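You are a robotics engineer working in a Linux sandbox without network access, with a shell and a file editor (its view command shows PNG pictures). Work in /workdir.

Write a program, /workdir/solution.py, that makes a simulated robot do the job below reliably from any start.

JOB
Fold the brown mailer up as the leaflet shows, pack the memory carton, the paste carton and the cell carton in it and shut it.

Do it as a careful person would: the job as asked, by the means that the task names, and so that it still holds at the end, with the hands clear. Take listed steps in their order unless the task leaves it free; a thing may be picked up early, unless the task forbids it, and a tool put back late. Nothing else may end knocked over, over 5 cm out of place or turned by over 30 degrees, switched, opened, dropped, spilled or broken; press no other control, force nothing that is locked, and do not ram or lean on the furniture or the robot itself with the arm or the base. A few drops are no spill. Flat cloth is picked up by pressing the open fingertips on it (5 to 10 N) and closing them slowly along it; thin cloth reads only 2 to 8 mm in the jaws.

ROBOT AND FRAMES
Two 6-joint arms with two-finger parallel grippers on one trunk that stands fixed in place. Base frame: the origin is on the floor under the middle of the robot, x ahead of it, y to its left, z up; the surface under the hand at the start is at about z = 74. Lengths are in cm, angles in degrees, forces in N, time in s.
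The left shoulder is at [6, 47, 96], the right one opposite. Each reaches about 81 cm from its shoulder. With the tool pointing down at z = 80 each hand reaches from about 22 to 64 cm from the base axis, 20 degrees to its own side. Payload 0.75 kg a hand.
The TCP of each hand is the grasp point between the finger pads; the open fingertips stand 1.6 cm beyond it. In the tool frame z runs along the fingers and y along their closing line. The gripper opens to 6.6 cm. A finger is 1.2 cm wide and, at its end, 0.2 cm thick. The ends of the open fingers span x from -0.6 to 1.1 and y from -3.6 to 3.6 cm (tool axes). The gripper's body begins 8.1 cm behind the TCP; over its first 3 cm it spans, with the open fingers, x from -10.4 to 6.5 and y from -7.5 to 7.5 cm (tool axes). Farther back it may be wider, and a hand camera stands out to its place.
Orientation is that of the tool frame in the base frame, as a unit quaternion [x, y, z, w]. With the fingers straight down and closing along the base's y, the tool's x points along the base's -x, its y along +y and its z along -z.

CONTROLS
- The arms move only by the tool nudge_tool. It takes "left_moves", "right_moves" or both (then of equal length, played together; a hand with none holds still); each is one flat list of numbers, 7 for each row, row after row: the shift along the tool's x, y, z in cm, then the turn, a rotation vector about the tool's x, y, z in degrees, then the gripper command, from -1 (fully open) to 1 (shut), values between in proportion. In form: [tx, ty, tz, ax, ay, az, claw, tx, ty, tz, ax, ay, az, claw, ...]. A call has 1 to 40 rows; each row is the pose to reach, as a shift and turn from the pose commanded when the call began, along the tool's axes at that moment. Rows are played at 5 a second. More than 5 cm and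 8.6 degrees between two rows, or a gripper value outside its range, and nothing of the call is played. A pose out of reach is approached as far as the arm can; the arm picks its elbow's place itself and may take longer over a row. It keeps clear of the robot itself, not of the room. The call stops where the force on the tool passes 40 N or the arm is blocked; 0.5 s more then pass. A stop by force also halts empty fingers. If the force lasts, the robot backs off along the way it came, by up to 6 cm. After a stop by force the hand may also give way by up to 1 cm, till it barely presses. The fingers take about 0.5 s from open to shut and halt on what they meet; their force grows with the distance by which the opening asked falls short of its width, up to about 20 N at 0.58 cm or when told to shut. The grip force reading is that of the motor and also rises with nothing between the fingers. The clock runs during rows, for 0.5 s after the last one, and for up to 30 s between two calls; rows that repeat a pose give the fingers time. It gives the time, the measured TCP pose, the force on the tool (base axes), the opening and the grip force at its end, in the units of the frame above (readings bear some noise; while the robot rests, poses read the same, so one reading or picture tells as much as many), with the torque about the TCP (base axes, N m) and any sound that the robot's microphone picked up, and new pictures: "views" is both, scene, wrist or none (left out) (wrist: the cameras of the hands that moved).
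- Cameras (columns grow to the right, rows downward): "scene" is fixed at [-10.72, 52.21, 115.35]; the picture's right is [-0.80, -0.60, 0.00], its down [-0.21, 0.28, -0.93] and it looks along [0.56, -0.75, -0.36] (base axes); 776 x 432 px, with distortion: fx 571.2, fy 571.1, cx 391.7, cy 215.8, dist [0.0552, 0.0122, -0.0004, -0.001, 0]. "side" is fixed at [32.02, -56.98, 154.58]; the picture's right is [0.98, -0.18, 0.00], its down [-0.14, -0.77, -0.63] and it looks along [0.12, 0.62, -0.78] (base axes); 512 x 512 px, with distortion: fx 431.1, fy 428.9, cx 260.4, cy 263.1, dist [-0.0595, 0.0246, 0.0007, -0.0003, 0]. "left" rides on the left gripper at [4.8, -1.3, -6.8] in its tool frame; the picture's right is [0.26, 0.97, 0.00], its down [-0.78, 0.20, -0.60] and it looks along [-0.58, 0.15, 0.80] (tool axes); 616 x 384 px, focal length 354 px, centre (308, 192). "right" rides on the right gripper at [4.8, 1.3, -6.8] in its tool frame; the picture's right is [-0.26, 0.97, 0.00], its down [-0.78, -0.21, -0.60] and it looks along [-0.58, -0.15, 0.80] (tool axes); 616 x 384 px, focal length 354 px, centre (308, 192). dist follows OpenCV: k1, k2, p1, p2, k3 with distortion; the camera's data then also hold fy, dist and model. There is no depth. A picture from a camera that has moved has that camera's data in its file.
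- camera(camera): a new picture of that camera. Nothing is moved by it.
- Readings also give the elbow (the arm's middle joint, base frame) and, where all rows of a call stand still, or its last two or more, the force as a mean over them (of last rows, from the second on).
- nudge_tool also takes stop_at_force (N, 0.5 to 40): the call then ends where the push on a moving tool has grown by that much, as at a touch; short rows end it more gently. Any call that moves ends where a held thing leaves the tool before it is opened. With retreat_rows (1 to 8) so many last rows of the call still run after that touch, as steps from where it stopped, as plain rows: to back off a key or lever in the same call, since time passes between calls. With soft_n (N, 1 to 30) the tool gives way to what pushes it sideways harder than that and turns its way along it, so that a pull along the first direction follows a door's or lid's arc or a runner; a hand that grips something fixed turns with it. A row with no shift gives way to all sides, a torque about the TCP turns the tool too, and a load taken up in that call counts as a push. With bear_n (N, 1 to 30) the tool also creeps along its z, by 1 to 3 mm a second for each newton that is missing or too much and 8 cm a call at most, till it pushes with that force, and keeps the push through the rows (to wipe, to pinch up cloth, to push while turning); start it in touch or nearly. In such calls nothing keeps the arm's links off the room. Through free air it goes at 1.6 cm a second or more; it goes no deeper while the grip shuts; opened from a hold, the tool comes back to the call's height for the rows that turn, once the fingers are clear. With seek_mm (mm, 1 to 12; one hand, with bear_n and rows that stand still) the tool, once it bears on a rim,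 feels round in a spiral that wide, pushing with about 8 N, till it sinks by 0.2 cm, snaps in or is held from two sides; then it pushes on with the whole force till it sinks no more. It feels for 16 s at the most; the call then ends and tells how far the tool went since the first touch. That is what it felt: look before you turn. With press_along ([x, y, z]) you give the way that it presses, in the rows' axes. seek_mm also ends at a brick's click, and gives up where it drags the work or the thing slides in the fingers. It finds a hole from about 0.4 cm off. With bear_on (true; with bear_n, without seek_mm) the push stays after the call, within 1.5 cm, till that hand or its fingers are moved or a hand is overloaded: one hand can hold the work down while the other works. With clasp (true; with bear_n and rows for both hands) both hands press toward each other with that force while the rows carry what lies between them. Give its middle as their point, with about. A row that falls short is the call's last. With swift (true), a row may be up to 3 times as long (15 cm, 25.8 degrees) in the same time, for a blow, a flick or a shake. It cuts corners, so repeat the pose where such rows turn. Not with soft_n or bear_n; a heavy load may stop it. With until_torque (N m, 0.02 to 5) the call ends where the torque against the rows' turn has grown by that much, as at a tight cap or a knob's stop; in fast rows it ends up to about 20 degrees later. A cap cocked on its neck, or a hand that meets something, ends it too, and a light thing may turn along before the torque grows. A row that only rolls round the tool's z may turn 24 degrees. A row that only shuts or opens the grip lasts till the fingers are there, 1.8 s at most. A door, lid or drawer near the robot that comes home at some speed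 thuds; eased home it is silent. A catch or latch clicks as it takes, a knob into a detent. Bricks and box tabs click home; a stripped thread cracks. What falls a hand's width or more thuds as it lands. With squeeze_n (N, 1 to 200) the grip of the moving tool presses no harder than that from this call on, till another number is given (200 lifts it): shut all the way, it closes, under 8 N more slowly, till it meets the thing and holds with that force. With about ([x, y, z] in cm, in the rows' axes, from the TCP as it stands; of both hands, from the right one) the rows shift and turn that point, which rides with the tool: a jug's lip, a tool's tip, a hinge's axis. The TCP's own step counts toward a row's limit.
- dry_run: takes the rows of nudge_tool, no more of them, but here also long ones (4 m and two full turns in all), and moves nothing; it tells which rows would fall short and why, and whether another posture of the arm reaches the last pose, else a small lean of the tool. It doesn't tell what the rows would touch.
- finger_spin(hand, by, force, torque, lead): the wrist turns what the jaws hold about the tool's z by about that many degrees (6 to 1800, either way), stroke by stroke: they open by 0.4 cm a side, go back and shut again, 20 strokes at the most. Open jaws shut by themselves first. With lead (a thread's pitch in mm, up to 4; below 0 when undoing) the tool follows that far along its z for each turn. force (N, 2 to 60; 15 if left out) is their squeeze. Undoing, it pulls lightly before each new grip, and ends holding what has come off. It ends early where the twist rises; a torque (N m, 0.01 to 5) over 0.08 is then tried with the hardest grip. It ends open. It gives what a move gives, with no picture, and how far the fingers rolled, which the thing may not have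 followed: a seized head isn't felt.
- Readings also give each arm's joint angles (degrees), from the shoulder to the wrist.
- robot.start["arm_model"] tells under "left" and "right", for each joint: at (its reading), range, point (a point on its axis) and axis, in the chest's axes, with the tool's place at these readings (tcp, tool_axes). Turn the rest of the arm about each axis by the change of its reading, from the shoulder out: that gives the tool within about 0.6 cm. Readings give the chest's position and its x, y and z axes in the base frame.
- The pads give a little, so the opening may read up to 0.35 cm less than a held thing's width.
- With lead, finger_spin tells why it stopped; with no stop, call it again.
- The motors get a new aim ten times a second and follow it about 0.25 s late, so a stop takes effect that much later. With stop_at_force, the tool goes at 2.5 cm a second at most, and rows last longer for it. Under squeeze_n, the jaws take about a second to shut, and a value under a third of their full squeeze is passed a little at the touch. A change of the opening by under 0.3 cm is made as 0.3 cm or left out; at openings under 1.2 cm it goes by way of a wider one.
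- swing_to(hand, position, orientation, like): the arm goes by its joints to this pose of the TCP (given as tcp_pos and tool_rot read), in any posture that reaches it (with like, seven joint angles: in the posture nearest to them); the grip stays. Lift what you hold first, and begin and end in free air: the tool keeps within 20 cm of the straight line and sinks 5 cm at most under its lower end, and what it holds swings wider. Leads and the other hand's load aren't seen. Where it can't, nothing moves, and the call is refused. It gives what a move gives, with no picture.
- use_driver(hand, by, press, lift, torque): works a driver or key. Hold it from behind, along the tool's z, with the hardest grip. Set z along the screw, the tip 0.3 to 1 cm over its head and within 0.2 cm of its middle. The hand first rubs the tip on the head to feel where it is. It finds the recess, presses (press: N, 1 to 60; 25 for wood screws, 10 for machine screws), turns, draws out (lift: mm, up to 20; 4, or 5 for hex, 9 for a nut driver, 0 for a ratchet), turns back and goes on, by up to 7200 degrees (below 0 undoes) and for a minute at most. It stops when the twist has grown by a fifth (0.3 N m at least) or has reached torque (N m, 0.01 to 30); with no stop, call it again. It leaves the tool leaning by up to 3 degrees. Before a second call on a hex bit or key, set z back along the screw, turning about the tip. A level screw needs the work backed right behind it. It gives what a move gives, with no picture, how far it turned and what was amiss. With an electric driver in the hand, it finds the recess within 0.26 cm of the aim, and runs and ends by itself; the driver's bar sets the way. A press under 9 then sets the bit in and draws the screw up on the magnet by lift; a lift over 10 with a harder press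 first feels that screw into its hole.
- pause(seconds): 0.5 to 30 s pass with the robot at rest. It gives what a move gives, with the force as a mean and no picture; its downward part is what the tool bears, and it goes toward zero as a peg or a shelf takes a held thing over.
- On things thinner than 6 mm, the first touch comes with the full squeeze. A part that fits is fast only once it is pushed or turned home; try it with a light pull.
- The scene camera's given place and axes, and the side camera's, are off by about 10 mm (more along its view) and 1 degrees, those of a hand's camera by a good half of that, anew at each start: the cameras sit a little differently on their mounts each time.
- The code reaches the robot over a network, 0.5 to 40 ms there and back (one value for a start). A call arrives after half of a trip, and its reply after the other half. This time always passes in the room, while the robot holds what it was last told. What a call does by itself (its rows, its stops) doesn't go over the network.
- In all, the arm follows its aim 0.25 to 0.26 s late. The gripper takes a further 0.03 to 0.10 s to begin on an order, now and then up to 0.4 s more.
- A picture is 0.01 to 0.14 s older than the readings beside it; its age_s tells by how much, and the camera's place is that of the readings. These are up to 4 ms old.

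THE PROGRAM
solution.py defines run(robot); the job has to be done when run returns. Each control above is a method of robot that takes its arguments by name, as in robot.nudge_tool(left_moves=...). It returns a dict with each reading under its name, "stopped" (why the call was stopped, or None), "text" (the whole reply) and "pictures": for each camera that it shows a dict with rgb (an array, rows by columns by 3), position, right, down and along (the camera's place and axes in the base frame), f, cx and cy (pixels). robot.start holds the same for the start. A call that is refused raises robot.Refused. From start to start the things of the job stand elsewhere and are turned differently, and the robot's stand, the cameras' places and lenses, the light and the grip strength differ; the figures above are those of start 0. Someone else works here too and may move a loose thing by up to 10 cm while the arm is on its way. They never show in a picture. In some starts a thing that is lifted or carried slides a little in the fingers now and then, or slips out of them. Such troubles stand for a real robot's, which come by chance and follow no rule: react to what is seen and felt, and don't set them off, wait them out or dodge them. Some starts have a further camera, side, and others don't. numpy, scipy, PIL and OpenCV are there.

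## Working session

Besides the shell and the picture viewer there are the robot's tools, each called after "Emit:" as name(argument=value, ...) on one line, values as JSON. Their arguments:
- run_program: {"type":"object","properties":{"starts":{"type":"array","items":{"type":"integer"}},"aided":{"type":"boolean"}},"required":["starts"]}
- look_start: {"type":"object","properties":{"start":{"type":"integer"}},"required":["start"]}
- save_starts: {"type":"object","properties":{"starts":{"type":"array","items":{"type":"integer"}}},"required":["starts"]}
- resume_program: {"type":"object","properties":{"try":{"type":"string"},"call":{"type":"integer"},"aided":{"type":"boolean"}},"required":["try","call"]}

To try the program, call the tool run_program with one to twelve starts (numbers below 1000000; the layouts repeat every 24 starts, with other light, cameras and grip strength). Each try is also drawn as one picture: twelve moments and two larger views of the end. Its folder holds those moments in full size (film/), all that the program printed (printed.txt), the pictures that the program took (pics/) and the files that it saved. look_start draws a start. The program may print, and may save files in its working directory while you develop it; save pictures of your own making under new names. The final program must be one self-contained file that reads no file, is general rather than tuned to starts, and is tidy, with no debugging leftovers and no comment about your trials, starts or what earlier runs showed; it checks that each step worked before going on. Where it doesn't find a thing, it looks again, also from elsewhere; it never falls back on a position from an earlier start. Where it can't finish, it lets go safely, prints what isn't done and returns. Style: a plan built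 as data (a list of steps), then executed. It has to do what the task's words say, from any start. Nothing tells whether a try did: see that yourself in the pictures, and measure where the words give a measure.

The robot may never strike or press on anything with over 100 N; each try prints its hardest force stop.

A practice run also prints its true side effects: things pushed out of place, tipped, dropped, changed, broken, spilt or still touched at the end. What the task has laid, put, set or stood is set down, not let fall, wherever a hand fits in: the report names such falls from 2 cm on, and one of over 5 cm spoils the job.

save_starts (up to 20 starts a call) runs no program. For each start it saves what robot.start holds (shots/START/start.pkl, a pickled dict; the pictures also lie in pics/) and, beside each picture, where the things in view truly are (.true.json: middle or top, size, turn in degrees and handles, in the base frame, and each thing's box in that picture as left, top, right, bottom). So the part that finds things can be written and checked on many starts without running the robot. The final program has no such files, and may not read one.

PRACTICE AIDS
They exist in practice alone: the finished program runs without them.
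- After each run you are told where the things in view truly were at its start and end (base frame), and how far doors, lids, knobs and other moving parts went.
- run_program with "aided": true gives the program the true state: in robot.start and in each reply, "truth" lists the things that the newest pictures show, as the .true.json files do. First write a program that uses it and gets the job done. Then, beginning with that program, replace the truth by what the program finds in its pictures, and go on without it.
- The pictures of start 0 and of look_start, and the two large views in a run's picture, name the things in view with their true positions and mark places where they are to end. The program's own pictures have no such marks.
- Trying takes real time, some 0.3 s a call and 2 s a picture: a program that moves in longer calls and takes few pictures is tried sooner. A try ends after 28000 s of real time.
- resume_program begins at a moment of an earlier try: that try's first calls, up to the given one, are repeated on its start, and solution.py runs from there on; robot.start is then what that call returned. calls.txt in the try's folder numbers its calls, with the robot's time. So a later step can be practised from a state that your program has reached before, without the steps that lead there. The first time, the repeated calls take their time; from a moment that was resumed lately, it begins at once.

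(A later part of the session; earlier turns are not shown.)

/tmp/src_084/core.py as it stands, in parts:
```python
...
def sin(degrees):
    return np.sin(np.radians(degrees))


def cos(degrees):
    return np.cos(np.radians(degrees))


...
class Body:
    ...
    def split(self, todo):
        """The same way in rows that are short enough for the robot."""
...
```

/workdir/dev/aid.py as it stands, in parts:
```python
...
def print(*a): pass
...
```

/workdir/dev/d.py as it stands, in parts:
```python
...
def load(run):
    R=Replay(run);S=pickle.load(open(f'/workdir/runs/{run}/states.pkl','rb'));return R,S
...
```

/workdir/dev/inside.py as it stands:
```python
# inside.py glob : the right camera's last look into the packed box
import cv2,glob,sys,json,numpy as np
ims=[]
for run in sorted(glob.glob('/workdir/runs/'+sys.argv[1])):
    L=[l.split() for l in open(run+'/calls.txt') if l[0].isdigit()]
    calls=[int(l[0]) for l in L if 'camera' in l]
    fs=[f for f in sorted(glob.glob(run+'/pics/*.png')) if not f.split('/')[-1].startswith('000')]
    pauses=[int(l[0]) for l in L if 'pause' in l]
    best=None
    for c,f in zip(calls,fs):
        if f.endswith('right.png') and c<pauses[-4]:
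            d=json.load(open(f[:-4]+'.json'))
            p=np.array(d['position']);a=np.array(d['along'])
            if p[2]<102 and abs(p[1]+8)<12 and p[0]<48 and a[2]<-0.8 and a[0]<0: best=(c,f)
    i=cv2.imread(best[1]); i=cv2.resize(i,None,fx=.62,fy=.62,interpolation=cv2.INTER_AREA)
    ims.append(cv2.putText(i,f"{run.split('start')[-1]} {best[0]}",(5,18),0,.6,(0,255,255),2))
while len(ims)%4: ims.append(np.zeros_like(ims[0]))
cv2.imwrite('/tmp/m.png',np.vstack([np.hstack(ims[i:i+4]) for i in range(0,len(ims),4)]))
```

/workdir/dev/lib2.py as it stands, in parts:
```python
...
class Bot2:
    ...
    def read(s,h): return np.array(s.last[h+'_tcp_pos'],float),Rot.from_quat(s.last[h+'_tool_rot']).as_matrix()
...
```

View /tmp/m.png

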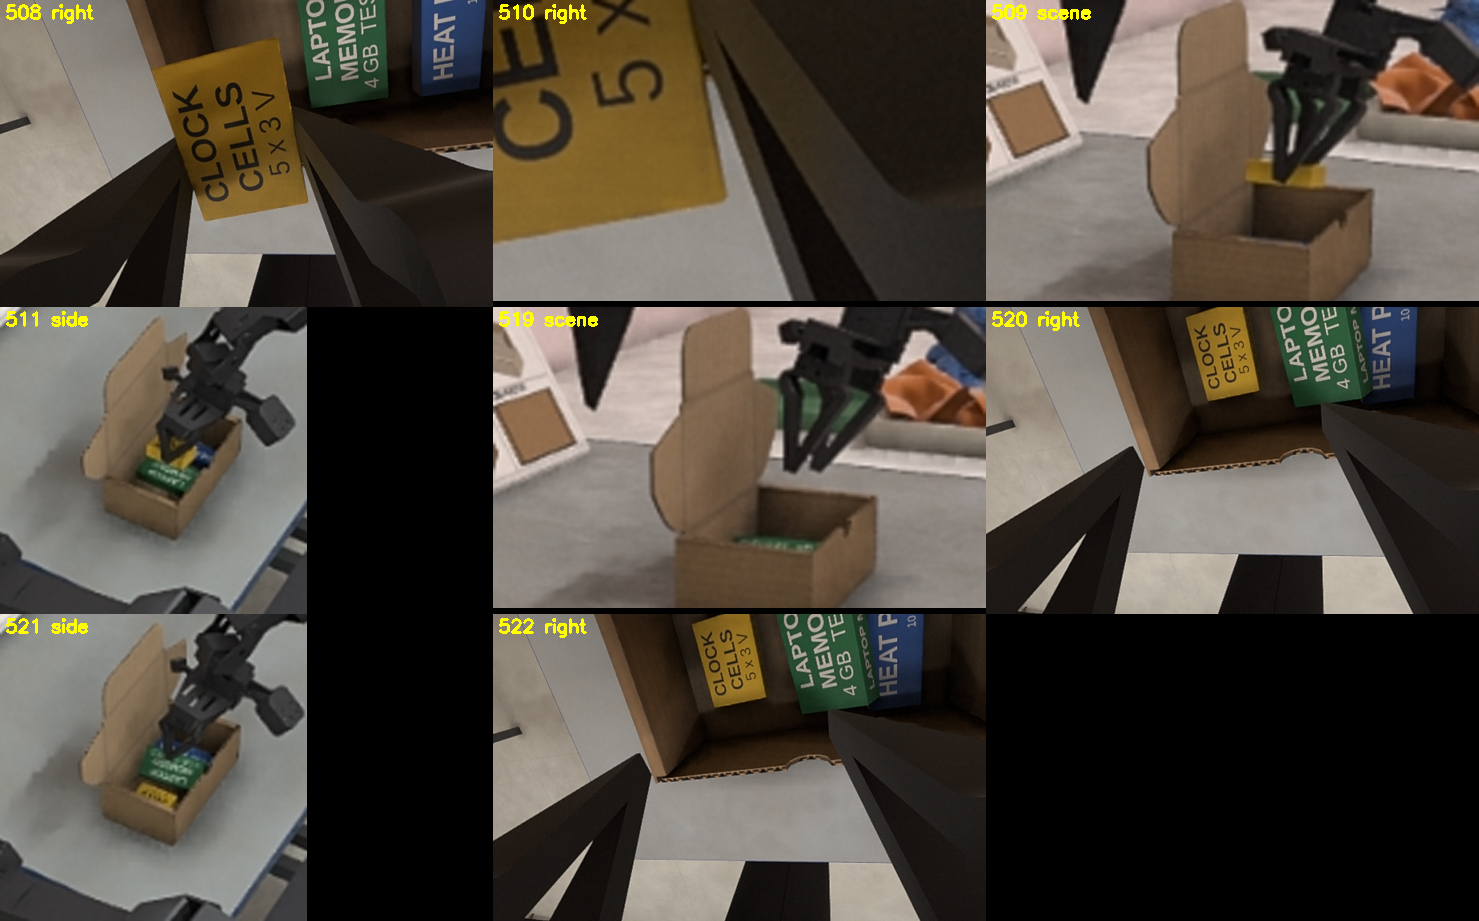

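```bash
cd /workdir && sed -i 's/fx=.62,fy=.62/fx=.5,fy=.5/; s/len(ims)%4/len(ims)%5/; s/ims\[i:i+4\]/ims[i:i+5]/; s/len(ims),4)/len(ims),5)/; s/i=cv2.imread(best\[1\]);/i=cv2.imread(best[1])[:230] if best else np.zeros((230,616,3),np.uint8); best=best or (0,0);/' dev/inside.py && python3 dev/inside.py '07[37]*'; sed -n 1,215p src/fold.py
```

```text
# ---------------------------------------------------------------- a hand at work

class Worker:
    """One hand. Poses about the mailer are written for the left hand; the right one mirrors them."""

    def __init__(self, bench, side):
        self.bench, self.side, self.body, self.arm = bench, side, bench.body, bench.body[side]

    def pose(self, *args, **options):
        return frame_at(self.bench.mailer.place, self.side)(*args, **options)

    def move(self, *poses, **options):
        self.body.move(**options, **{self.side: list(poses)})

    def swing(self, pose, dwell=0):
        self.body.swing(dwell, **{self.side: pose})

    def choose(self, poses, *choices, **options):
        return self.body.choose(self.side, poses, *choices, **options)

    def own(self, panel):
        return f"{self.side} {panel}"

    def approach(self, pose):
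        """Goes to a pose near the mailer. Unless the other hand holds it, it may have been moved meanwhile."""
        self.swing(pose, dwell=0 if self.bench.holder else 2)
        if not self.bench.holder:
            self.bench.confirm(self.side)

    def expect(self, angles):
        """Names the creases about to be worked, each with the angles at which it may end; the likeliest first."""
        self.bench.outcomes = [dict(zip(angles, choice)) for choice in product(*angles.values())]

    def withdraw(self):
        self.bench.stand_by(self.side)
        self.bench.inspect()

    def touch(self, pose, force, step=0.4):
        self.move(pose.raised(1.6))
        self.move(pose.raised(0.5), pose.pushing(force), step=step, dwell=1)

    def loosen(self):
        """Comes away from whatever the hand touches or pinches."""
        hand = self.arm.goal
        if hand.tip[2] < TABLE + STAND_BY[0][2] - 1 or hand.shut or self.arm.width < 1:
            loose = hand.opened(min(self.arm.width + 3, OPEN) if hand.shut else hand.width)
            self.move(hand.raised(0), loose, loose, loose.backed(3).raised(1.5), loose.backed(7).raised(5), squeeze=200)

    def let_go(self):
        self.loosen()
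        self.bench.stand_by(self.side)


def release(bench):
    if bench.holder:
        worker, bench.holder = bench.holder[0], None
        worker.let_go()


def steer(bench, goal):
    """One stage of the blank's way to a place, with fingertips that press on it."""
    body, force = bench.body, 9
    end, ways = next_stage(bench, bench.mailer.place[:3], goal, hindrance(bench, *bench.cartons.values()))
    body.swing(2, **{side: way[0].raised(6) for side, way in ways.items()})
    bench.confirm(*ways)
    body.move(**{side: way[0].raised(1.5) for side, way in ways.items()})
    body.move(step=0.4, dwell=1, **{side: [way[0].raised(0.5), way[0].pushing(force)] for side, way in ways.items()})
    body.move(step=1, dwell=1, **{side: [
        replace(hand, push=force * (ahead / max(2 * np.linalg.norm(ahead), 0.2) - (0, 0, 1)))
        for hand, ahead in zip(way, np.gradient([hand.tip for hand in way], axis=0))] for side, way in ways.items()})
    body.move(**{side: [way[-1].pushing(force), way[-1].raised(0.7), way[-1].raised(6)] for side, way in ways.items()})
    bench.mailer.place[:3] = end
    bench.stand_by(*ways)
    bench.inspect()


# ---------------------------------------------------------------- folding
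# Folded card springs back, so each crease is bent well past its place and kept there a while.

ENDS = {"back": 1, "front": -1}
EAR_LENGTH = 4.55


class Folder(Worker):
    """The holds and strokes that make the box."""

    def hold(self, way):
        release(self.bench)
        way(self)
        self.bench.holder = self, way
        self.bench.inspect()

    def press(self, spot, angles, force):
        self.approach(self.pose((*spot, 6), aim(*angles)))
        self.touch(self.pose((*spot, 0.35), aim(*angles)), force)

    def press_floor(self):
        """Bears on the floor with the hand turned so that both walls can rise beside it."""
        def poses(camera):
            return [self.pose((-1.5, 1, z), aim(-80, 45, camera)) for z in (0.35, 6)]

        self.press((-1.5, 1), (-80, 45, *self.choose(poses, (15, 25, 0, 35, -12, 45))), 14)

    def press_side(self):
        self.press((1, 13.5), (-90, 43, 180), 18)

    def press_rim(self):
        """Bears on the side wall's top with both fingertips, beside the lid's way."""
        def pose(y, z, inward=0.0, down=0.0):
            return self.pose((-0.7, y, z), aim(-90, 40, -90), 5.8, push=(0, -inward, -down))

        self.approach(pose(12, 12))
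        self.move(pose(8.3, 8.5))
        self.move(pose(8.3, 7.4), pose(8.2, 6.9, 2, 12), step=0.4, dwell=2)

    def wall_grip(self, width, part=0.0, place=None):
        """Jaws round the front wall, `part` of the way from upright to how it leans;
        between the wings once they are bent."""
        frame = frame_at(self.bench.mailer.place if place is None else place, self.side)
        lean = part * 5 * cos(self.bench.folds["front wall"])
        y, tilt = (-2, 25) if self.bench.folds[self.own("wing")] > 45 else (3, 40)
        return frame((-WALL_X - lean, y, 4.2), aim(-90, tilt, 90), width, shut=width <= CARD)

    def pinch_wall(self, force=8):
        grip = self.wall_grip
        self.approach(grip(4, 1).raised(9))
        self.move(grip(4, 1).raised(3), grip(4, 1), grip(2.5, 0.5), grip(1.5))
        self.move(grip(CARD), dwell=3)
        self.move(grip(CARD).pushing(force), dwell=1)
        if not 0.1 < self.arm.width < 0.7:
            raise Failed("the front wall isn't between the fingers")

    def drag_box(self, goal):
        self.pinch_wall(force=0)
        before = self.bench.mailer.folded({})
        start = before.place[:3]
        places = np.linspace(start, start + (*(goal - start)[:2], wrap(goal[2] - start[2])), 6)
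        self.move(*(self.wall_grip(CARD, place=place) for place in places), step=1, turn=4, dwell=3)
        self.bench.mailer.place[:3] = places[-1]
        self.bench.take_along(before)
        self.let_go()
        self.bench.inspect()

    def ear_frame(self, end, x, wall=None):
        """Axes on the crease of an ear: y out along the flat ear, z off its wall."""
        name, sign = f"{end} wall", SIDES[self.side]
        axes, shift = self.bench.mailer.folded({} if wall is None else {name: wall}).frames()[name]
        return Frame(shift + axes @ vec(x * ENDS[end], EAR_Y * sign, 0), axes * (1, sign, 1))

    def scoop_ear(self, end):
        """One fingertip stands by the crease; the other takes the ear's edge, close to the table, and turns it up."""
        def pose(lean, angle=-2.5, shut=False):
            axes = rot_x(angle) @ rot_y(-lean) @ aim(90, 0, 180)
            return self.ear_frame(end, 8)((0, -1.3, CARD), axes, EAR_LENGTH + 0.9 if shut else OPEN, -1, shut=shut)

        pose = partial(pose, *self.choose(lambda lean: [pose(lean), pose(lean, 38, True)], (0, 5, 10, 15, -8)))
        self.approach(pose().raised(6))
        self.expect({self.own(f"{end} ear"): (17, 0)})
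        self.touch(pose(), 10, step=0.3)
        self.move(pose(shut=True).pushing(10), dwell=6, squeeze=7)
        self.move(*(pose(angle, True).pushing(10) for angle in (-5, -5, 38)), turn=7.5)
        eased, loose = pose(38, True).raised(0.5, shut=False), pose(38)
        self.move(eased, eased, loose.raised(1), loose.raised(1), loose.raised(6), squeeze=200)
        self.withdraw()

    def lift_wall(self, end):
        """Slips a finger under the bent ear, pinches it, and lifts its wall by it."""
        ear, wall = (self.bench.folds[name] for name in (self.own(f"{end} ear"), f"{end} wall"))
        along, top, rest = aim(-90, 40, 180)[:, 2], 65, 29

        def edge(angle):
            return vec(0, EAR_LENGTH * cos(angle), CARD / 2 + EAR_LENGTH * sin(angle))

        def under(x, pitch, angle=ear, out=0.0, up=0.0):
            tip = edge(angle) + along * min(0.62 * edge(ear)[2] / cos(40), 2) + (0, out, up)
            return self.ear_frame(end, x)(tip, aim(-90, 40, 180) @ rot_y(pitch * ENDS[end]), 3.3, 1)

        def grip(x, pitch, angle, width=CARD, force=0.0):
            return self.ear_frame(end, x, angle)((0, 1.22, 1.6), aim(-90, 40, 180) @ rot_y(pitch * ENDS[end]),
                                                 width, 0, (0, 0, force), width <= CARD)

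        way = self.choose(lambda *way: [under(*way, out=2.2), grip(*way, wall), grip(*way, top)],
                          (8.2, 7.2), (25, 18, 10, 2))
        under, grip = partial(under, *way), partial(grip, *way)
        self.approach(under(out=2.2, up=6))
        self.expect({f"{end} wall": (27, 14, 0), self.own(f"{end} ear"): (24, 5)})
        self.move(under(out=2.2, up=1.5))
        self.move(under(out=2.2, up=0.3), under(out=1.2), under(out=-0.3),
                  *(under(angle) for angle in (25, 35) if angle > ear), grip(wall, 2), step=0.7)
        self.move(grip(wall), dwell=3)
        self.move(*(grip(angle, force=4) for angle in np.linspace(wall + 7, top, 9)), dwell=1)
        self.move(*(grip(top + (rest - top) * part, force=4 - 4 * part) for part in np.linspace(0, 1, 6)))
        loose = grip(rest, 2.5)
        self.move(loose, loose, loose.backed(4), loose.backed(4).raised(5))
        self.withdraw()

    def fork(self, angle, force=0.0, y=None, gap=0.0, low=True, width=4.0):
        """Open jaws round the side of the lid, whose back rests on one fingertip."""
        radius = 8.6 if low else np.interp(angle, (30, 88, 114), (18, 18.6, 8.6))
        y = np.interp(angle, (60, 90), (6.2 if low else 4, 6.2)) if y is None else y
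        along = aim(np.interp(angle, (30, 88, 114, 143), (-70, -90, -82, -80)),
                    np.interp(angle, (88, 114, 143), (64, 58, 56)), 0)[:, 2]
        normal = vec(-sin(angle), 0, cos(angle))
        tip = vec(WALL_X + radius * cos(angle), y, CARD / 2 + radius * sin(angle)) - (CARD / 2 + gap) * normal
        return self.pose(tip, facing(along, normal), width, -1, normal * force)

    def sweep_back(self, top=143, seconds=15):
        """Leads the back wall over by the lid: far out while it is low, near its crease from upright on."""
        folds = self.bench.folds
        low = folds["back wall"] > 55
        start = folds["back wall"] + folds["lid"] * (0.3 if low else 0.65)
        fork = partial(self.fork, low=low, width=5 if top < 100 else 4)
        self.approach(fork(start, y=17 if low else 12, gap=2).raised(4))
```

View /tmp/m.png

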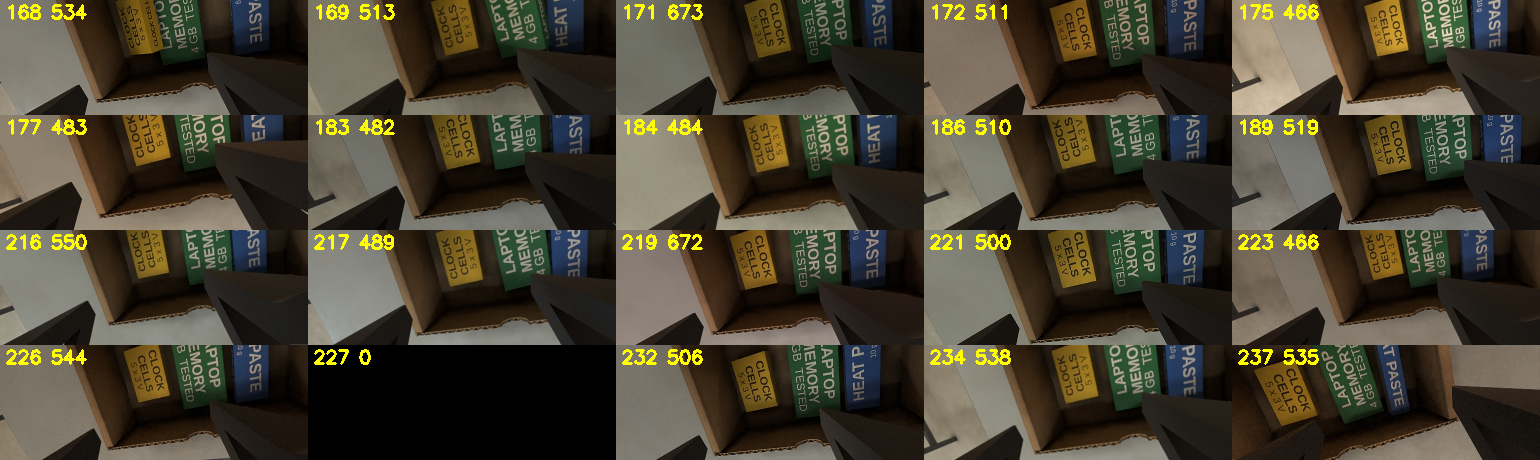

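```bash
cd /workdir && cat dev/aid.py | head -90; grep -n "pack" runs/078_start240/log.txt | cut -c1-400 | head; cat dev/d.py | head -40
```

```text
# ---- dev: logging, truth override, resume
import builtins
AID=globals().get('AID',False);RESUME=globals().get('RESUME');UPTO=globals().get('UPTO');FROM=globals().get('FROM')
STATES={};TRACKS=[];LOGF=open('log.txt','w')
def log(*a): builtins.print(*a,file=LOGF,flush=True)
def short(n): return ''.join(w[0] for w in n.split()).upper().replace('LW','Lw').replace('RW','Rw') if 'wing' in n else ''.join(w[0] for w in n.split()).upper()
def tname(n): return n.replace('lid wing','wing').replace('tuck flap','tuck')
def tplace(t,m=0): return vec(*t['centre'][:2],wrap(t['yaw']+90*m))
def state(B):
    return pickle.loads(pickle.dumps(dict(mounts=B.mounts,place=B.mailer.place,folds=B.folds,cartons={n:c.place for n,c in B.cartons.items()},
        table=None if B.table is None else np.packbits([B.table,B.tables]),flat=B.flat_place,blanks=[b.place for b in B.blanks],locked=B.locked,laid=B.laid,
        holder=B.holder and (B.holder[0].side,B.holder[1].__name__),T=B.body.robot.T,
        arms={h:dict(offset=a.offset,shift=a.shift,drift=a.drift,lens=a.lens,command=a.command,read=a.read,width=a.width,force=a.force,goal=dict(a.goal.__dict__)) for h,a in B.body.arms.items()})))
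def restore(B,s,folders=None):
    B.mounts=s['mounts'];B.mailer.place[:]=s['place'];B.folds.update(s['folds']);B.flat_place=s['flat'];B.blanks=[Mailer(p) for p in s['blanks']];B.locked=s['locked'];B.seated=set(B.locked)
    for n,p in s['cartons'].items(): B.cartons[n].place[:]=p
    B.laid=s.get('laid') or {n for n in CARTONS if B.mailer.holds(B.cartons[n])}
    if s['table'] is not None: B.table,B.tables=np.unpackbits(s['table'])[:2*CELLS[...,0].size].reshape(2,*CELLS.shape[:2])>0;B.clutter=hindrance(B)>0
    for h,d in s['arms'].items(): B.body[h].__dict__.update(d,goal=Hand(**d['goal']))
    B.holder=s['holder'] and (Folder(B,s['holder'][0]),getattr(Folder,s['holder'][1]))
Worker.__eq__=lambda a,b:a.side==b.side
def fresh(R,k):
    F={}
    for e in R.log[-k:]:
        for t in e[3].get('truth',[]): F[tname(t['name'].replace('brown mailer ',''))]=t
    return F
_track=Bench.track;SAID={}
def track(B,views):
    outcomes=B.outcomes;R=B.body.robot;s=state(B);t0=time.process_time();err=None;creases=list(outcomes[0])
    try: _track(B,views)
    except Failed as e: err=e
    F=fresh(R,len(views));TRACKS.append(dict(n=R.n,k=len(views),creases=creases,outcomes=outcomes,state=s,F=F,place=B.mailer.place.copy(),folds=dict(B.folds)))
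    o=f'  #{R.n} t{B.body.reply["time_s"]:.0f} cpu{time.process_time()-t0:.1f}'
    if 'brown mailer' in F:
        m=F['brown mailer'];p=tplace(m,1);d=B.mailer.place[:3]-p;d[2]=wrap(d[2]);o+=f" M{p.round(1).tolist()} e{d.round(1).tolist()}"+(f" tilt{m['tilt']}" if m['tilt'] else '')
    for n in CREASES:
        if n in F:
            v=F[n]['now'];d=B.folds[n]-v
            if abs(SAID.get(n,0)-v)>2.5 or abs(d)>5 or n in creases: o+=f' {short(n)}={v:.0f}'+(f'({d:+.0f})' if abs(d)>3 else '');SAID[n]=v
            if AID: B.folds[n]=v
        elif n in creases: o+=f' {short(n)}=?({B.folds[n]:.0f})'
    log(o.replace(', ',','),err or '')
    if err and not AID: raise err
Bench.track=track
_fit=Bench.fit_carton
def fit_carton(B,name,views,*a,**k):
    R=B.body.robot;s=state(B);ok=_fit(B,name,views,*a,**k);t=R.T.get(name+' carton');c=B.cartons[name];o=f'  #{R.n} {name}{"" if c.size[1]>c.size[2] else "/side"} {ok:.2f} {c.place.round(1).tolist()}'
    TRACKS.append(dict(n=R.n,k=len(views),carton=name,state=s,F=fresh(R,len(views)),place=c.place.copy(),a=a,kw=k))
    if t:
        d=np.r_[c.point(0,0,c.size[2]/2)-t['centre'],(c.place[2]-t['yaw']+90)%180-90];o+=f" e{d.round(1).tolist()} tilt{t['tilt']}"
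    log(o.replace(', ',','));return ok
Bench.fit_carton=fit_carton
_note=Body.note
def note(b,r):
    _note(b,r);x=[l for l in r['text'].split('\n') if 'hear' in l]
    if x or r['stopped']: log(f'  #{b.robot.n}',*x,str(r['stopped'] or '')[:110])
Body.note=note
_achieve=achieve
def achieve(B,step):
    if not hasattr(step,'raw'):
        step.raw=step.act
        def act():
            R=B.body.robot;STATES[R.n]=dict(state(B),top=B.top);log(f'#{R.n} {step.what}')
            try: step.raw()
            except Failed as e: log(f'  #{R.n} FAILED {e}');raise
        step.act=act
    return _achieve(B,step)
def print(*a): pass
def run(robot):
    R=Rec(robot);first=0
    if RESUME:
        old=pickle.load(open(f'/workdir/runs/{RESUME[0]}/states.pkl','rb'));s=old['states'][RESUME[1]];R.n=RESUME[1];R.T=s['T'];first=s['top']
        R.start=dict(robot.start,pictures=old['pictures'])
        for h in SIDES:
            a=s['arms'][h];R.start.update({h+'_tcp_pos':a['read'][0],h+'_tool_rot':Rotation.from_matrix(a['read'][1]).as_quat(),h+'_grip_width':a['width'],h+'_wrist_force':a['force']})
        R.start.setdefault('time_s',0)
    B=Bench(R);end='END'
    if RESUME: restore(B,s)
    try:
        if 'job' in globals(): B.top=first;job(B)
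        else:
            for B.top,step in enumerate(make_plan(B)):
                if B.top<first: continue
                if step.what==UPTO: STATES[R.n]=dict(state(B),top=B.top);break
                if not achieve(B,step): recover(B);end='NOT DONE '+step.what;break
    except Exception:
        import traceback;end=traceback.format_exc()[-600:]
    finally:
        log(f'#{R.n}',end);builtins.print(end);R.save()
93:#411 pack the cartons
96:#427 pack the cartons
102:#454 pack the cartons
108:#482 pack the cartons
# d.py run from to [side]: per-call details in the mailer's frame
exec(open('/workdir/dev/v.py').read())
_a=open('/workdir/dev/aid.py').read();exec(_a[_a.index('def short'):_a.index('Worker.__eq__')])
def load(run):
    R=Replay(run);S=pickle.load(open(f'/workdir/runs/{run}/states.pkl','rb'));return R,S
def bench_at(R,S,s,n):
    st=dict(R.get(0),pictures=S['pictures'])
    for h in SIDES:
        a=s['arms'][h];st.update({h+'_tcp_pos':a['read'][0],h+'_tool_rot':Rotation.from_matrix(a['read'][1]).as_quat(),h+'_grip_width':a['width'],h+'_wrist_force':a['force']})
    B=Bench(Rb(st));restore(B,pickle.loads(pickle.dumps(s)));return B
def views_at(R,B,n,k):
    i=[e[0] for e in R.log].index(n);V=[]
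    for j in range(i-k+1,i+1):
        for c,p in R.get(j)['pictures'].items(): V.append(View(c,p,B.body,B.mounts[c]))
    return V
def details(run,a,b,sides=None):
    R,S=load(run);tr=[t for t in S['tracks'] if 'creases' in t and 'brown mailer' in t['F']];t=min(tr,key=lambda t:abs(t['n']-a));B=bench_at(R,S,t['state'],a)
    g=np.median([u['place'][:2]-u['F']['brown mailer']['centre'][:2] for u in sorted(tr,key=lambda t:abs(t['n']-a))[:5]],0);said={}
    for n,name,k,e,T in R.log:
        if not a<=n<=b or name=='camera': continue
        m=T['brown mailer'];p=tplace(m,1);o=vec(*p[:2]+g,74);M=rot_z(p[2]);s=f"#{n} M{p[0]:.1f},{p[1]:.1f},{p[2]:.0f}"+(f",t{m['tilt']}" if m['tilt'] else '')
        for c,v in T.items():
            if 'now' in v and abs(said.get(c,0)-v['now'])>1.5: said[c]=v['now'];s+=f" {short(tname(c))}={v['now']:.0f}"
        for h in SIDES:
            if h+'_moves' in k or sides and h[0] in sides:
                A=B.body[h];A.take(e);s+=f" |{h[0]}{len(k.get(h+'_moves',[]))//7} w{A.width:.1f} "+' '.join(str((M.T@(A.now(f).tip-o)).round(1).tolist()).replace(' ','') for f in((1,-1) if A.width>.5 else(0,)))+f" F{(M.T@A.force).round().astype(int).tolist()}".replace(', ',',')
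        print(s,*[l for l in e['text'].split('\n') if 'hear' in l],str(e['stopped'] or '')[:60])
if __name__=='__main__' and len(sys.argv)>3 and sys.argv[0].endswith('d.py'): details(sys.argv[1],int(sys.argv[2]),int(sys.argv[3]),*sys.argv[4:])
```

```bash
cd /workdir && cat > dev/slots.py <<'E'
# slots.py glob : true carton places in the box's frame after each packing
import glob,pickle,sys,numpy as np
from scipy.spatial.transform import Rotation
for run in sorted(glob.glob('/workdir/runs/'+sys.argv[1])):
    try: S=pickle.load(open(run+'/states.pkl','rb'))
    except Exception as e: continue
    o=run.split('/')[-1].replace('_start',' ');seen=[]
    for t in S['tracks']:
        if 'carton' not in t or len(t['state']['locked'])<2: continue
        T=t['state']['T']
        if t['carton'] not in (t['state'].get('laid') or ()): continue
        W=[T[f'brown mailer {s} outer wall']['centre'] for s in('left','right')]
        c=np.mean(W,0);y=np.subtract(*W)[:2];y/=np.linalg.norm(y);x=np.array([y[1],-y[0]])
        o+=' |'
        for n in ('memory','paste','cell'):
            k=T[n+' carton'];d=np.subtract(k['centre'],c)[:2]
            if n in t['state']['laid']:
                yaw=(k['yaw']-np.degrees(np.arctan2(x[1],x[0]))+90)%180-90
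                o+=f" {n[0]}{d@x:+.1f},{d@y:+.1f},{yaw:+.0f}"+(f"T{k['tilt']:.0f}" if k['tilt']>3 else '')
    print(o)
E
python3 dev/slots.py '07[245678]*'
```

```text
Traceback (most recent call last):
  File "/workdir/dev/slots.py", line 12, in <module>
    W=[T[f'brown mailer {s} outer wall']['centre'] for s in('left','right')]
       ~^^^^^^^^^^^^^^^^^^^^^^^^^^^^^^^^
KeyError: 'brown mailer left outer wall'
```

```bash
cd /workdir && python3 - <<'E'
s=open('dev/slots.py').read()
s=s.replace("""        W=[T[f'brown mailer {s} outer wall']['centre'] for s in('left','right')]
        c=np.mean(W,0);y=np.subtract(*W)[:2];y/=np.linalg.norm(y);x=np.array([y[1],-y[0]])
""","""        m=T['brown mailer'];c=np.array(m['centre']);a=np.radians(m['yaw']+90);x=np.array([np.cos(a),np.sin(a)]);y=np.array([-x[1],x[0]])
""")
open('dev/slots.py','w').write(s)
E
python3 dev/slots.py '07[245678]*'
```

```text
072 149 | m+0.2,-0.6,+0 | m+0.3,+0.2,-4 p+0.2,-4.9,-2
072 154 | m+0.2,-0.6,+0 | m+0.2,+0.1,+0 p+0.2,-4.9,-1 | m+0.1,-0.7,+1 p+0.2,-4.9,-1 c+0.5,+4.4,+0
072 155 | m+0.0,-0.3,+0 | m+0.2,+0.2,+0 p+0.4,-4.4,+0 | m+0.4,-0.6,+1 p+0.5,-4.4,+1 c+0.5,+4.7,+1
072 157 | p+0.4,-4.8,+1 | m+0.4,-0.4,+0 p+0.4,-5.2,+1 | m+0.4,-0.9,+0 p+0.4,-5.2,+1 c+0.6,+4.4,-1
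072 161 | m+0.6,-0.4,+1 | m+0.8,+0.1,+2 p+0.4,-4.5,-1 | m+0.8,-1.1,+0 p+0.5,-4.6,-1 c+1.9,+4.5,+1
072 164 | m+0.1,-0.3,+1 | m+0.1,+0.2,-1 p+0.3,-4.9,+0 | m+0.1,-0.9,-2 p+0.2,-4.8,+0 c+0.1,+4.7,+0
072 166 | m+0.3,-0.6,-1 | m+0.3,+0.4,-1 p+0.2,-4.9,-2 | m+0.3,-0.3,-2 p+0.2,-4.9,-2 c+0.8,+4.6,+0
072 167 | m+0.0,-0.7,+0 | m+0.3,-0.1,-1 p+0.4,-4.9,-1 | m+0.3,-0.4,-1 p+0.4,-4.8,-1 c+0.6,+4.6,+0
074 170 | m+0.4,-1.0,+0 | m+0.7,-0.3,-2 p+0.5,-4.8,-1 | m+0.7,-1.0,-1 p+0.4,-4.9,-1 c+0.6,+4.5,+0
074 171 | m+0.3,-0.5,+0 | m+0.4,-0.1,-1 p+0.4,-4.7,-1T90 | m+0.6,-1.2,+7 p+0.5,-4.7,+0T90 c+0.4,+4.4,+0
074 172 | m+0.3,-0.7,-1 | m+0.4,-0.0,+0 p+0.2,-4.7,-1 | m+0.4,-0.6,-1 p+0.2,-4.7,-1 c+0.6,+4.4,+0
074 174 | m+0.3,-0.4,+0 | m+0.4,+0.2,-1 p+0.4,-4.6,-1 | m+0.4,-0.3,-1 p+0.3,-4.6,-1 c+0.6,+4.7,+0
074 180 | m-0.1,-0.7,+0 | m+0.1,-0.2,+0 p+0.3,-4.8,+0 | m-0.1,-1.0,-3 p+0.3,-4.8,+0 c+0.6,+4.5,-1
074 186 | m+0.4,-0.7,+0 | m+0.5,-0.0,+0 p+0.3,-4.8,-1 | m+0.7,-0.8,+0 p+0.2,-4.8,-2 c+0.7,+4.5,+0
074 187 | m+0.2,-0.5,+0 | m+0.4,-0.1,+0 p+0.4,-4.8,-1 | m+0.3,-0.8,-1 p+0.4,-4.8,-1 c+0.7,+4.5,+1
074 189 | m+0.1,-0.7,+0 | m+0.3,-0.1,+0 p+0.3,-4.9,-1 | m+0.4,-0.6,-1 p+0.3,-4.9,-1 c+0.6,+4.6,+0
075 192 | m+0.1,-0.3,+0 | m+0.2,+0.1,+0 p+0.3,-4.6,+0 | m+0.3,-0.8,+1 p+0.3,-4.6,-1 c+0.4,+4.7,+0
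075 193 | m+0.1,-0.4,-1 | m+0.2,-0.0,+0 p+0.4,-4.8,-2 | m+0.4,-0.7,+2 p+0.5,-4.8,-1 c+0.5,+4.4,+0
075 195 | m+0.1,-0.5,-1 | m+0.2,+0.0,+0 p+0.4,-4.9,-1 | m+0.1,-0.8,-2 p+0.4,-4.9,-1 c+0.4,+4.5,+0
075 196 | m+0.2,-0.3,+0 | m+0.3,+0.2,+0 p+0.4,-4.7,-1 | m+0.5,-1.0,+1 p+0.4,-4.7,+0 c+0.5,+4.3,+0
075 197 | m+0.6,-1.0,-1 | m+0.7,+0.2,-4 p+0.5,-4.8,+0 | m+0.7,-0.4,-2 p+0.5,-4.9,+0 c+0.2,+4.7,+0
075 198 | m+0.1,-0.7,+0 | m+0.2,-0.0,+0 p+0.3,-4.8,+1 | m+0.3,-0.6,+0 p+0.3,-4.7,+1 c+0.5,+4.5,-1
075 200 | m+0.2,-0.8,-1 | m+0.2,-0.1,+0 p+0.2,-4.8,-1 | m+0.2,-0.5,+0 p+0.2,-4.9,-1 c+0.6,+4.5,+0
075 202 | m+0.2,-0.4,+1 | m+0.4,+0.4,+0 p+0.3,-4.6,+0 | m+0.2,-0.5,-1 p+0.3,-4.8,+0 c+0.7,+5.1,+1
075 206 | m+0.3,-0.4,+0 | m+0.3,+0.1,-1 p+0.1,-4.8,-2 | m+0.3,-0.6,-3 p+0.2,-4.9,-1 c+0.4,+5.0,+2
075 209 | m+0.2,-0.3,+0 | m+0.3,+0.9,-2 p+0.4,-4.7,+0 | m+0.4,+0.8,-2 p+0.4,-4.7,+0 c+0.6,+4.9,-3T27
076 201 | m+0.2,-0.5,-1 | m+0.2,-0.1,+0 p+0.3,-4.7,-1 | m+0.3,-0.5,+0 p+0.3,-4.7,-2 c+0.8,+4.7,+0
076 203 | m+0.2,-0.6,+0 | m+0.3,-0.2,+0 p+0.0,-4.8,-1 | m+0.4,-1.1,+2 p+0.1,-4.8,-1 c+0.3,+4.3,+0
076 204 | m+0.3,-0.7,-1 | m+0.4,-0.1,-3 p+0.4,-4.8,-2 | m+0.4,-0.6,-3 p+0.4,-4.8,-2 c+0.5,+4.5,+0
076 205 | m+0.2,-0.4,+0 | m+0.4,+0.6,+0 p+0.2,-4.8,-1 | m-0.2,-0.7,-2 p+0.2,-4.9,-1 c+0.1,+5.0,+2
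076 207 | m+0.3,-0.7,-1 | m+0.4,-0.0,-2 p+0.2,-4.8,-2 | m+0.4,-0.6,+0 p+0.3,-4.9,-1 c+0.5,+4.6,+0
076 208
076 210 | m+0.1,-0.5,+0 | m+0.3,+0.1,+2 p+0.5,-4.7,+0 | m+0.4,-0.4,+1 p+0.5,-4.7,+0 c+0.7,+4.7,+0
076 211 | m+0.2,-0.7,+0 | m+0.3,+0.0,-1 p+0.4,-4.9,-2 | m+0.3,-0.5,+0 p+0.4,-4.9,-2 c+0.7,+4.4,+0
078 227 | m+0.1,-0.5,+0 | m+0.2,+0.0,+0 p+0.3,-4.7,-2 | m+0.1,-0.3,+0 p+0.3,-4.7,-1 c+0.6,+4.8,+0
078 237 | m+0.2,-0.7,+0 | m+0.3,+0.1,-1 p+0.4,-4.9,-1 | m+0.3,-0.3,-1 p+0.4,-4.9,-1 c+0.6,+4.7,+0
078 240 | m+0.2,-0.6,+0 | m+0.3,-0.2,+0 p+0.4,-4.7,+0 | m+0.4,-0.6,+0 p+0.5,-4.6,-1 c+0.5,+4.6,+0
078 245 | m+0.3,-0.6,+0 | m+0.4,+0.2,-1 p+0.3,-4.9,-2 | m+0.6,-1.2,-3 p+0.4,-5.1,-2 c+0.4,+4.5,+1
078 250 | m+0.3,-0.5,+0 | m+0.3,-0.2,+0 p+0.3,-4.6,-1 | m+0.3,-0.5,+1 p+0.3,-4.7,-1 c+0.6,+4.5,+0
078 251 | m+0.4,-0.5,-1 | m+0.5,-0.0,-1 p+0.4,-4.8,-2 | m+0.5,-1.1,+4 p+0.4,-4.9,-2 c+0.8,+4.5,+0
078 255 | m+0.3,-0.6,+0 | m+0.5,-0.1,+0 p+0.4,-4.8,-1 | m+0.6,-1.1,+3 p+0.4,-4.8,-1 c+0.7,+4.5,+0
078 261 | m+0.3,-0.7,-1 | m+0.5,-0.3,-1 p+0.5,-4.7,-1 | m+0.5,-1.1,-1 p+0.5,-4.8,-1 c+0.6,+4.5,+0
```

```bash
cd /workdir && grep -h -i "stop" runs/084_start282/calls.txt runs/084_start269/calls.txt | head; head -3 runs/084_start282/calls.txt; cat src/layout.py | sed -n 60,193p; grep -l "passed its limit" runs/07[2-8]*/log.txt
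```

```text
1 0.8 s swing_to
2 1.6 s swing_to
3 4.5 s nudge_tool
            layers = layers - np.median(layers[:, seeds & (weight > 0)], 1)[:, None, None]
            edge = np.linalg.norm(np.hypot(*np.gradient(layers, axis=(1, 2))), axis=0) > 0.035
            alike = (np.abs(layers[0]) < 0.5) & (np.hypot(*layers[1:]) < 0.16) & ~grown(edge, 0.5)
            even, total = even + weight * alike, total + weight
    return ~grown(even <= 0.7 * total, 0.5)


def joined(area, seeds):
    """The pieces of an area that hold some of the seeds."""
    pieces = cv2.connectedComponents(area.astype(np.uint8), connectivity=4)[1]
    return area & (np.bincount(pieces[seeds], minlength=pieces.max() + 1) > 12)[pieces]


def bare_tables(views, mailer, cartons):
    """The free top of the table that the things lie on, and that of the table next to it."""
    tops = [carton.gather("corners") for carton in cartons]
    taken, x, y = footprint(mailer) | covered(*tops), CELLS[..., 0], CELLS[..., 1]
    plans, among = [from_above(view, taken, tops) for view in views], np.vstack([*tops, mailer.origin])
    low, high = among.min(0) + 1, among.max(0) - 1
    front = straight_edge(plans, 0, low[0], -1, (y > low[1] - 15) & (y < high[1]))
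    right, left = (straight_edge(plans, 1, start, way, (x > front + 3) & (x < front + 33))
                   for start, way in ((low[1], -1), (high[1], 1)))
    within = (x > front) & (y > right) & (y < left)
    seeds = within & grown(taken, 6)
    table = within & (grown(joined(within & even_cells(plans, seeds), seeds), 1.2) | grown(taken, 3))
    seeds = (np.abs(y - right + 4) < 1.2) & (x > front + 8) & (x < front + 45)
    beside = joined(even_cells(plans, seeds), seeds) & (x > front + 2) & (y < right)
    return table, ~grown(~grown(table | grown(beside, 1.2), 2.5), 2.5)


def within_reach(side, radius):
    return np.linalg.norm((CELLS - shoulder(side))[..., :2], axis=2) < radius


def look_up(area, points):
    index = np.rint((points[..., :2] - CELLS[0, 0, :2]) / GRAIN).astype(int).clip(0, np.array(area.shape) - 1)
    return area[index[..., 0], index[..., 1]]


def laid_out(points, places):
    """Points of a thing's own frame, for each of many places (x, y, turn) of the thing."""
    c, s = cos(places[..., 2:3]), sin(places[..., 2:3])
    return np.stack([places[..., :1] + c * points[:, 0] - s * points[:, 1],
                     places[..., 1:2] + s * points[:, 0] + c * points[:, 1]], -1)


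def outline(thing):
    return thing.at(0, 0, 0).gather("corners")


def hindrance(bench, *things):
    """How deep each cell lies in something that the blank must not run into.
    Over the table's near edge and over its left one it may hang."""
    cells = CELLS[bench.table]
    beside = (CELLS[..., 0] < cells[:, 0].min() + 4) | (CELLS[..., 1] > cells[:, 1].max() - 4)
    free = (bench.tables | beside | grown(footprint(bench.blanks[0]), 1.5)) & (CELLS[..., 0] > 13)
    for thing in things:
        free &= ~footprint(thing)
    return cv2.distanceTransform(grown(~free, 1.2).astype(np.uint8), cv2.DIST_L2, 5) * GRAIN


def flat_place(bench):
    """Where to start folding: as near to the best place as there is room for the blank and the hands."""
    depth, sides = hindrance(bench), HANDS_ROOM[0] * CUBE
    places = WORK + np.array(list(product(np.arange(-5.5, 0.1, 0.5), range(-4, 1), [0])))
    cost = 0.05 * np.linalg.norm(places - WORK, axis=1) + 0.3 * look_up(depth, laid_out(sides, places)).max(1)
    cost += look_up(depth, laid_out(outline(bench.mailer), places)).max(1)
    cost += (CELLS[bench.table][:, 0].min() + 9.5 - places[:, 0]).clip(0)
    return places[np.argmin(cost)]


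def steering_poses(side, start, end, both, lean):
    """Fingertips that rest on the blank and go with it from one place to another.
    They keep off the slits beside the wings, in which they would stick."""
    out = rot_z(-(start[2] + end[2]) / 2)[:, 1] * SIDES[side]
    spot = vec(1.5, 0, 0) + out * (11 - 5 * max(out[0], 0) * abs(out[1])) if both else vec(4, 0, 0)
    tips = laid_out(spot[None], np.linspace(start, end, 6))[:, 0]
    return [Hand(vec(*tip, TABLE + 0.35), aim(-75 * SIDES[side], lean, 180)) for tip in tips]


def next_stage(bench, start, goal, depth):
    """A short move of the blank toward its goal that runs into nothing and that
    the hands can make. Turning it takes both hands; shifting it, one, which leans more so as not to dig in."""
    way = vec(*goal[:2] - start[:2], wrap(goal[2] - start[2]))
    shifts = [way[:2] * 15 / max(15, np.linalg.norm(way[:2])), *product(np.arange(-12, 13, 2), repeat=2)]
    moves = np.array([(*shift, way[2].clip(-limit, limit)) for shift in shifts for limit in (0, 15, 30, 50)])
    passed = start + moves * np.linspace(0.2, 1, 5)[:, None, None]
    cost = np.hypot(*(way - moves)[:, :2].T) + 0.4 * np.abs(way - moves)[:, 2]
    corners = outline(bench.mailer)
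    cost += 8 * (look_up(depth, laid_out(corners, passed)).max(2)
                 - look_up(depth, laid_out(corners, goal)).max() - 0.5).clip(0).mean(0)
    for move in moves[np.argsort(cost, kind="stable")]:
        for sides in (SIDES, ["right"], ["left"])[:1 if move[2] else 3]:
            poses = {side: partial(steering_poses, side, start, start + move, len(sides) > 1) for side in sides}
            leans = (33, 45) if len(sides) > 1 else (45, 33)
            try:
                return start + move, {side: poses[side](*bench.body.choose(side, poses[side], leans)) for side in sides}
            except Unreachable:
                continue
    raise Failed("the blank is out of reach")


def work_area(bench):
    """The cells that the blank passes over on its way and that the hands need for folding it."""
    route, depth = [bench.mailer.place[:3]], hindrance(bench)
    while len(route) < 9 and not near(route[-1], bench.flat_place):
        route.append(next_stage(bench, route[-1], bench.flat_place, depth)[0])
    places = [place for a, b in zip(route, route[1:] + [bench.flat_place])
              for place in np.linspace(a, b - (0, 0, b[2] - a[2] - wrap(b[2] - a[2])), 8)]
    blank = grown(np.any([footprint(bench.mailer.at(*place)) for place in places], 0), 1.5)
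    return blank | covered(*(np.vstack([place + CUBE * size for place in (bench.flat_place, WORK)])
                             for size in HANDS_ROOM))


def free_places(carton, area, turns):
    """Places at which the carton lies wholly within the area."""
    places = np.array([(*cell[:2], turn) for cell in CELLS[::3, ::3][area[::3, ::3]] for turn in turns]).reshape(-1, 3)
    return places[look_up(area, laid_out(carton.at(0, 0, 0).gather("rim")[::4], places)).all(1)]


def clearance(hands, points, load=0.0):
    """How far the hand, with a flat load of this length in its jaws, stays from the points."""
    least = np.inf
    for hand in hands:
        fingers = [vec(x, hand.width / 2 + y, 1) * ((-1, -1, z), (1, 1, z + length))
                   for x, y, z, length in FINGER_TIERS]
        boxes = np.array(fingers + [box[[0, -1]] for box in GRIPPER_BOXES])
        local, off = (points - hand.tcp) @ hand.axes, points - hand.tip
        gaps = np.linalg.norm(local - local.clip(boxes.min(1)[:, None], boxes.max(1)[:, None]), axis=2).min(0)
        if load:
            beside, above = np.hypot(*off[:, :2].T) - load / 2 - 0.5, np.abs(off[:, 2] - 0.55) - 0.9
            gaps = np.minimum(gaps, np.maximum(beside, above))
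        least = min(least, gaps.min(initial=np.inf))
    return least
runs/072_start144/log.txt
runs/074_start171/log.txt
runs/074_start172/log.txt
runs/075_start193/log.txt
runs/075_start195/log.txt
runs/075_start209/log.txt
runs/076_start210/log.txt
runs/078_start245/log.txt
```

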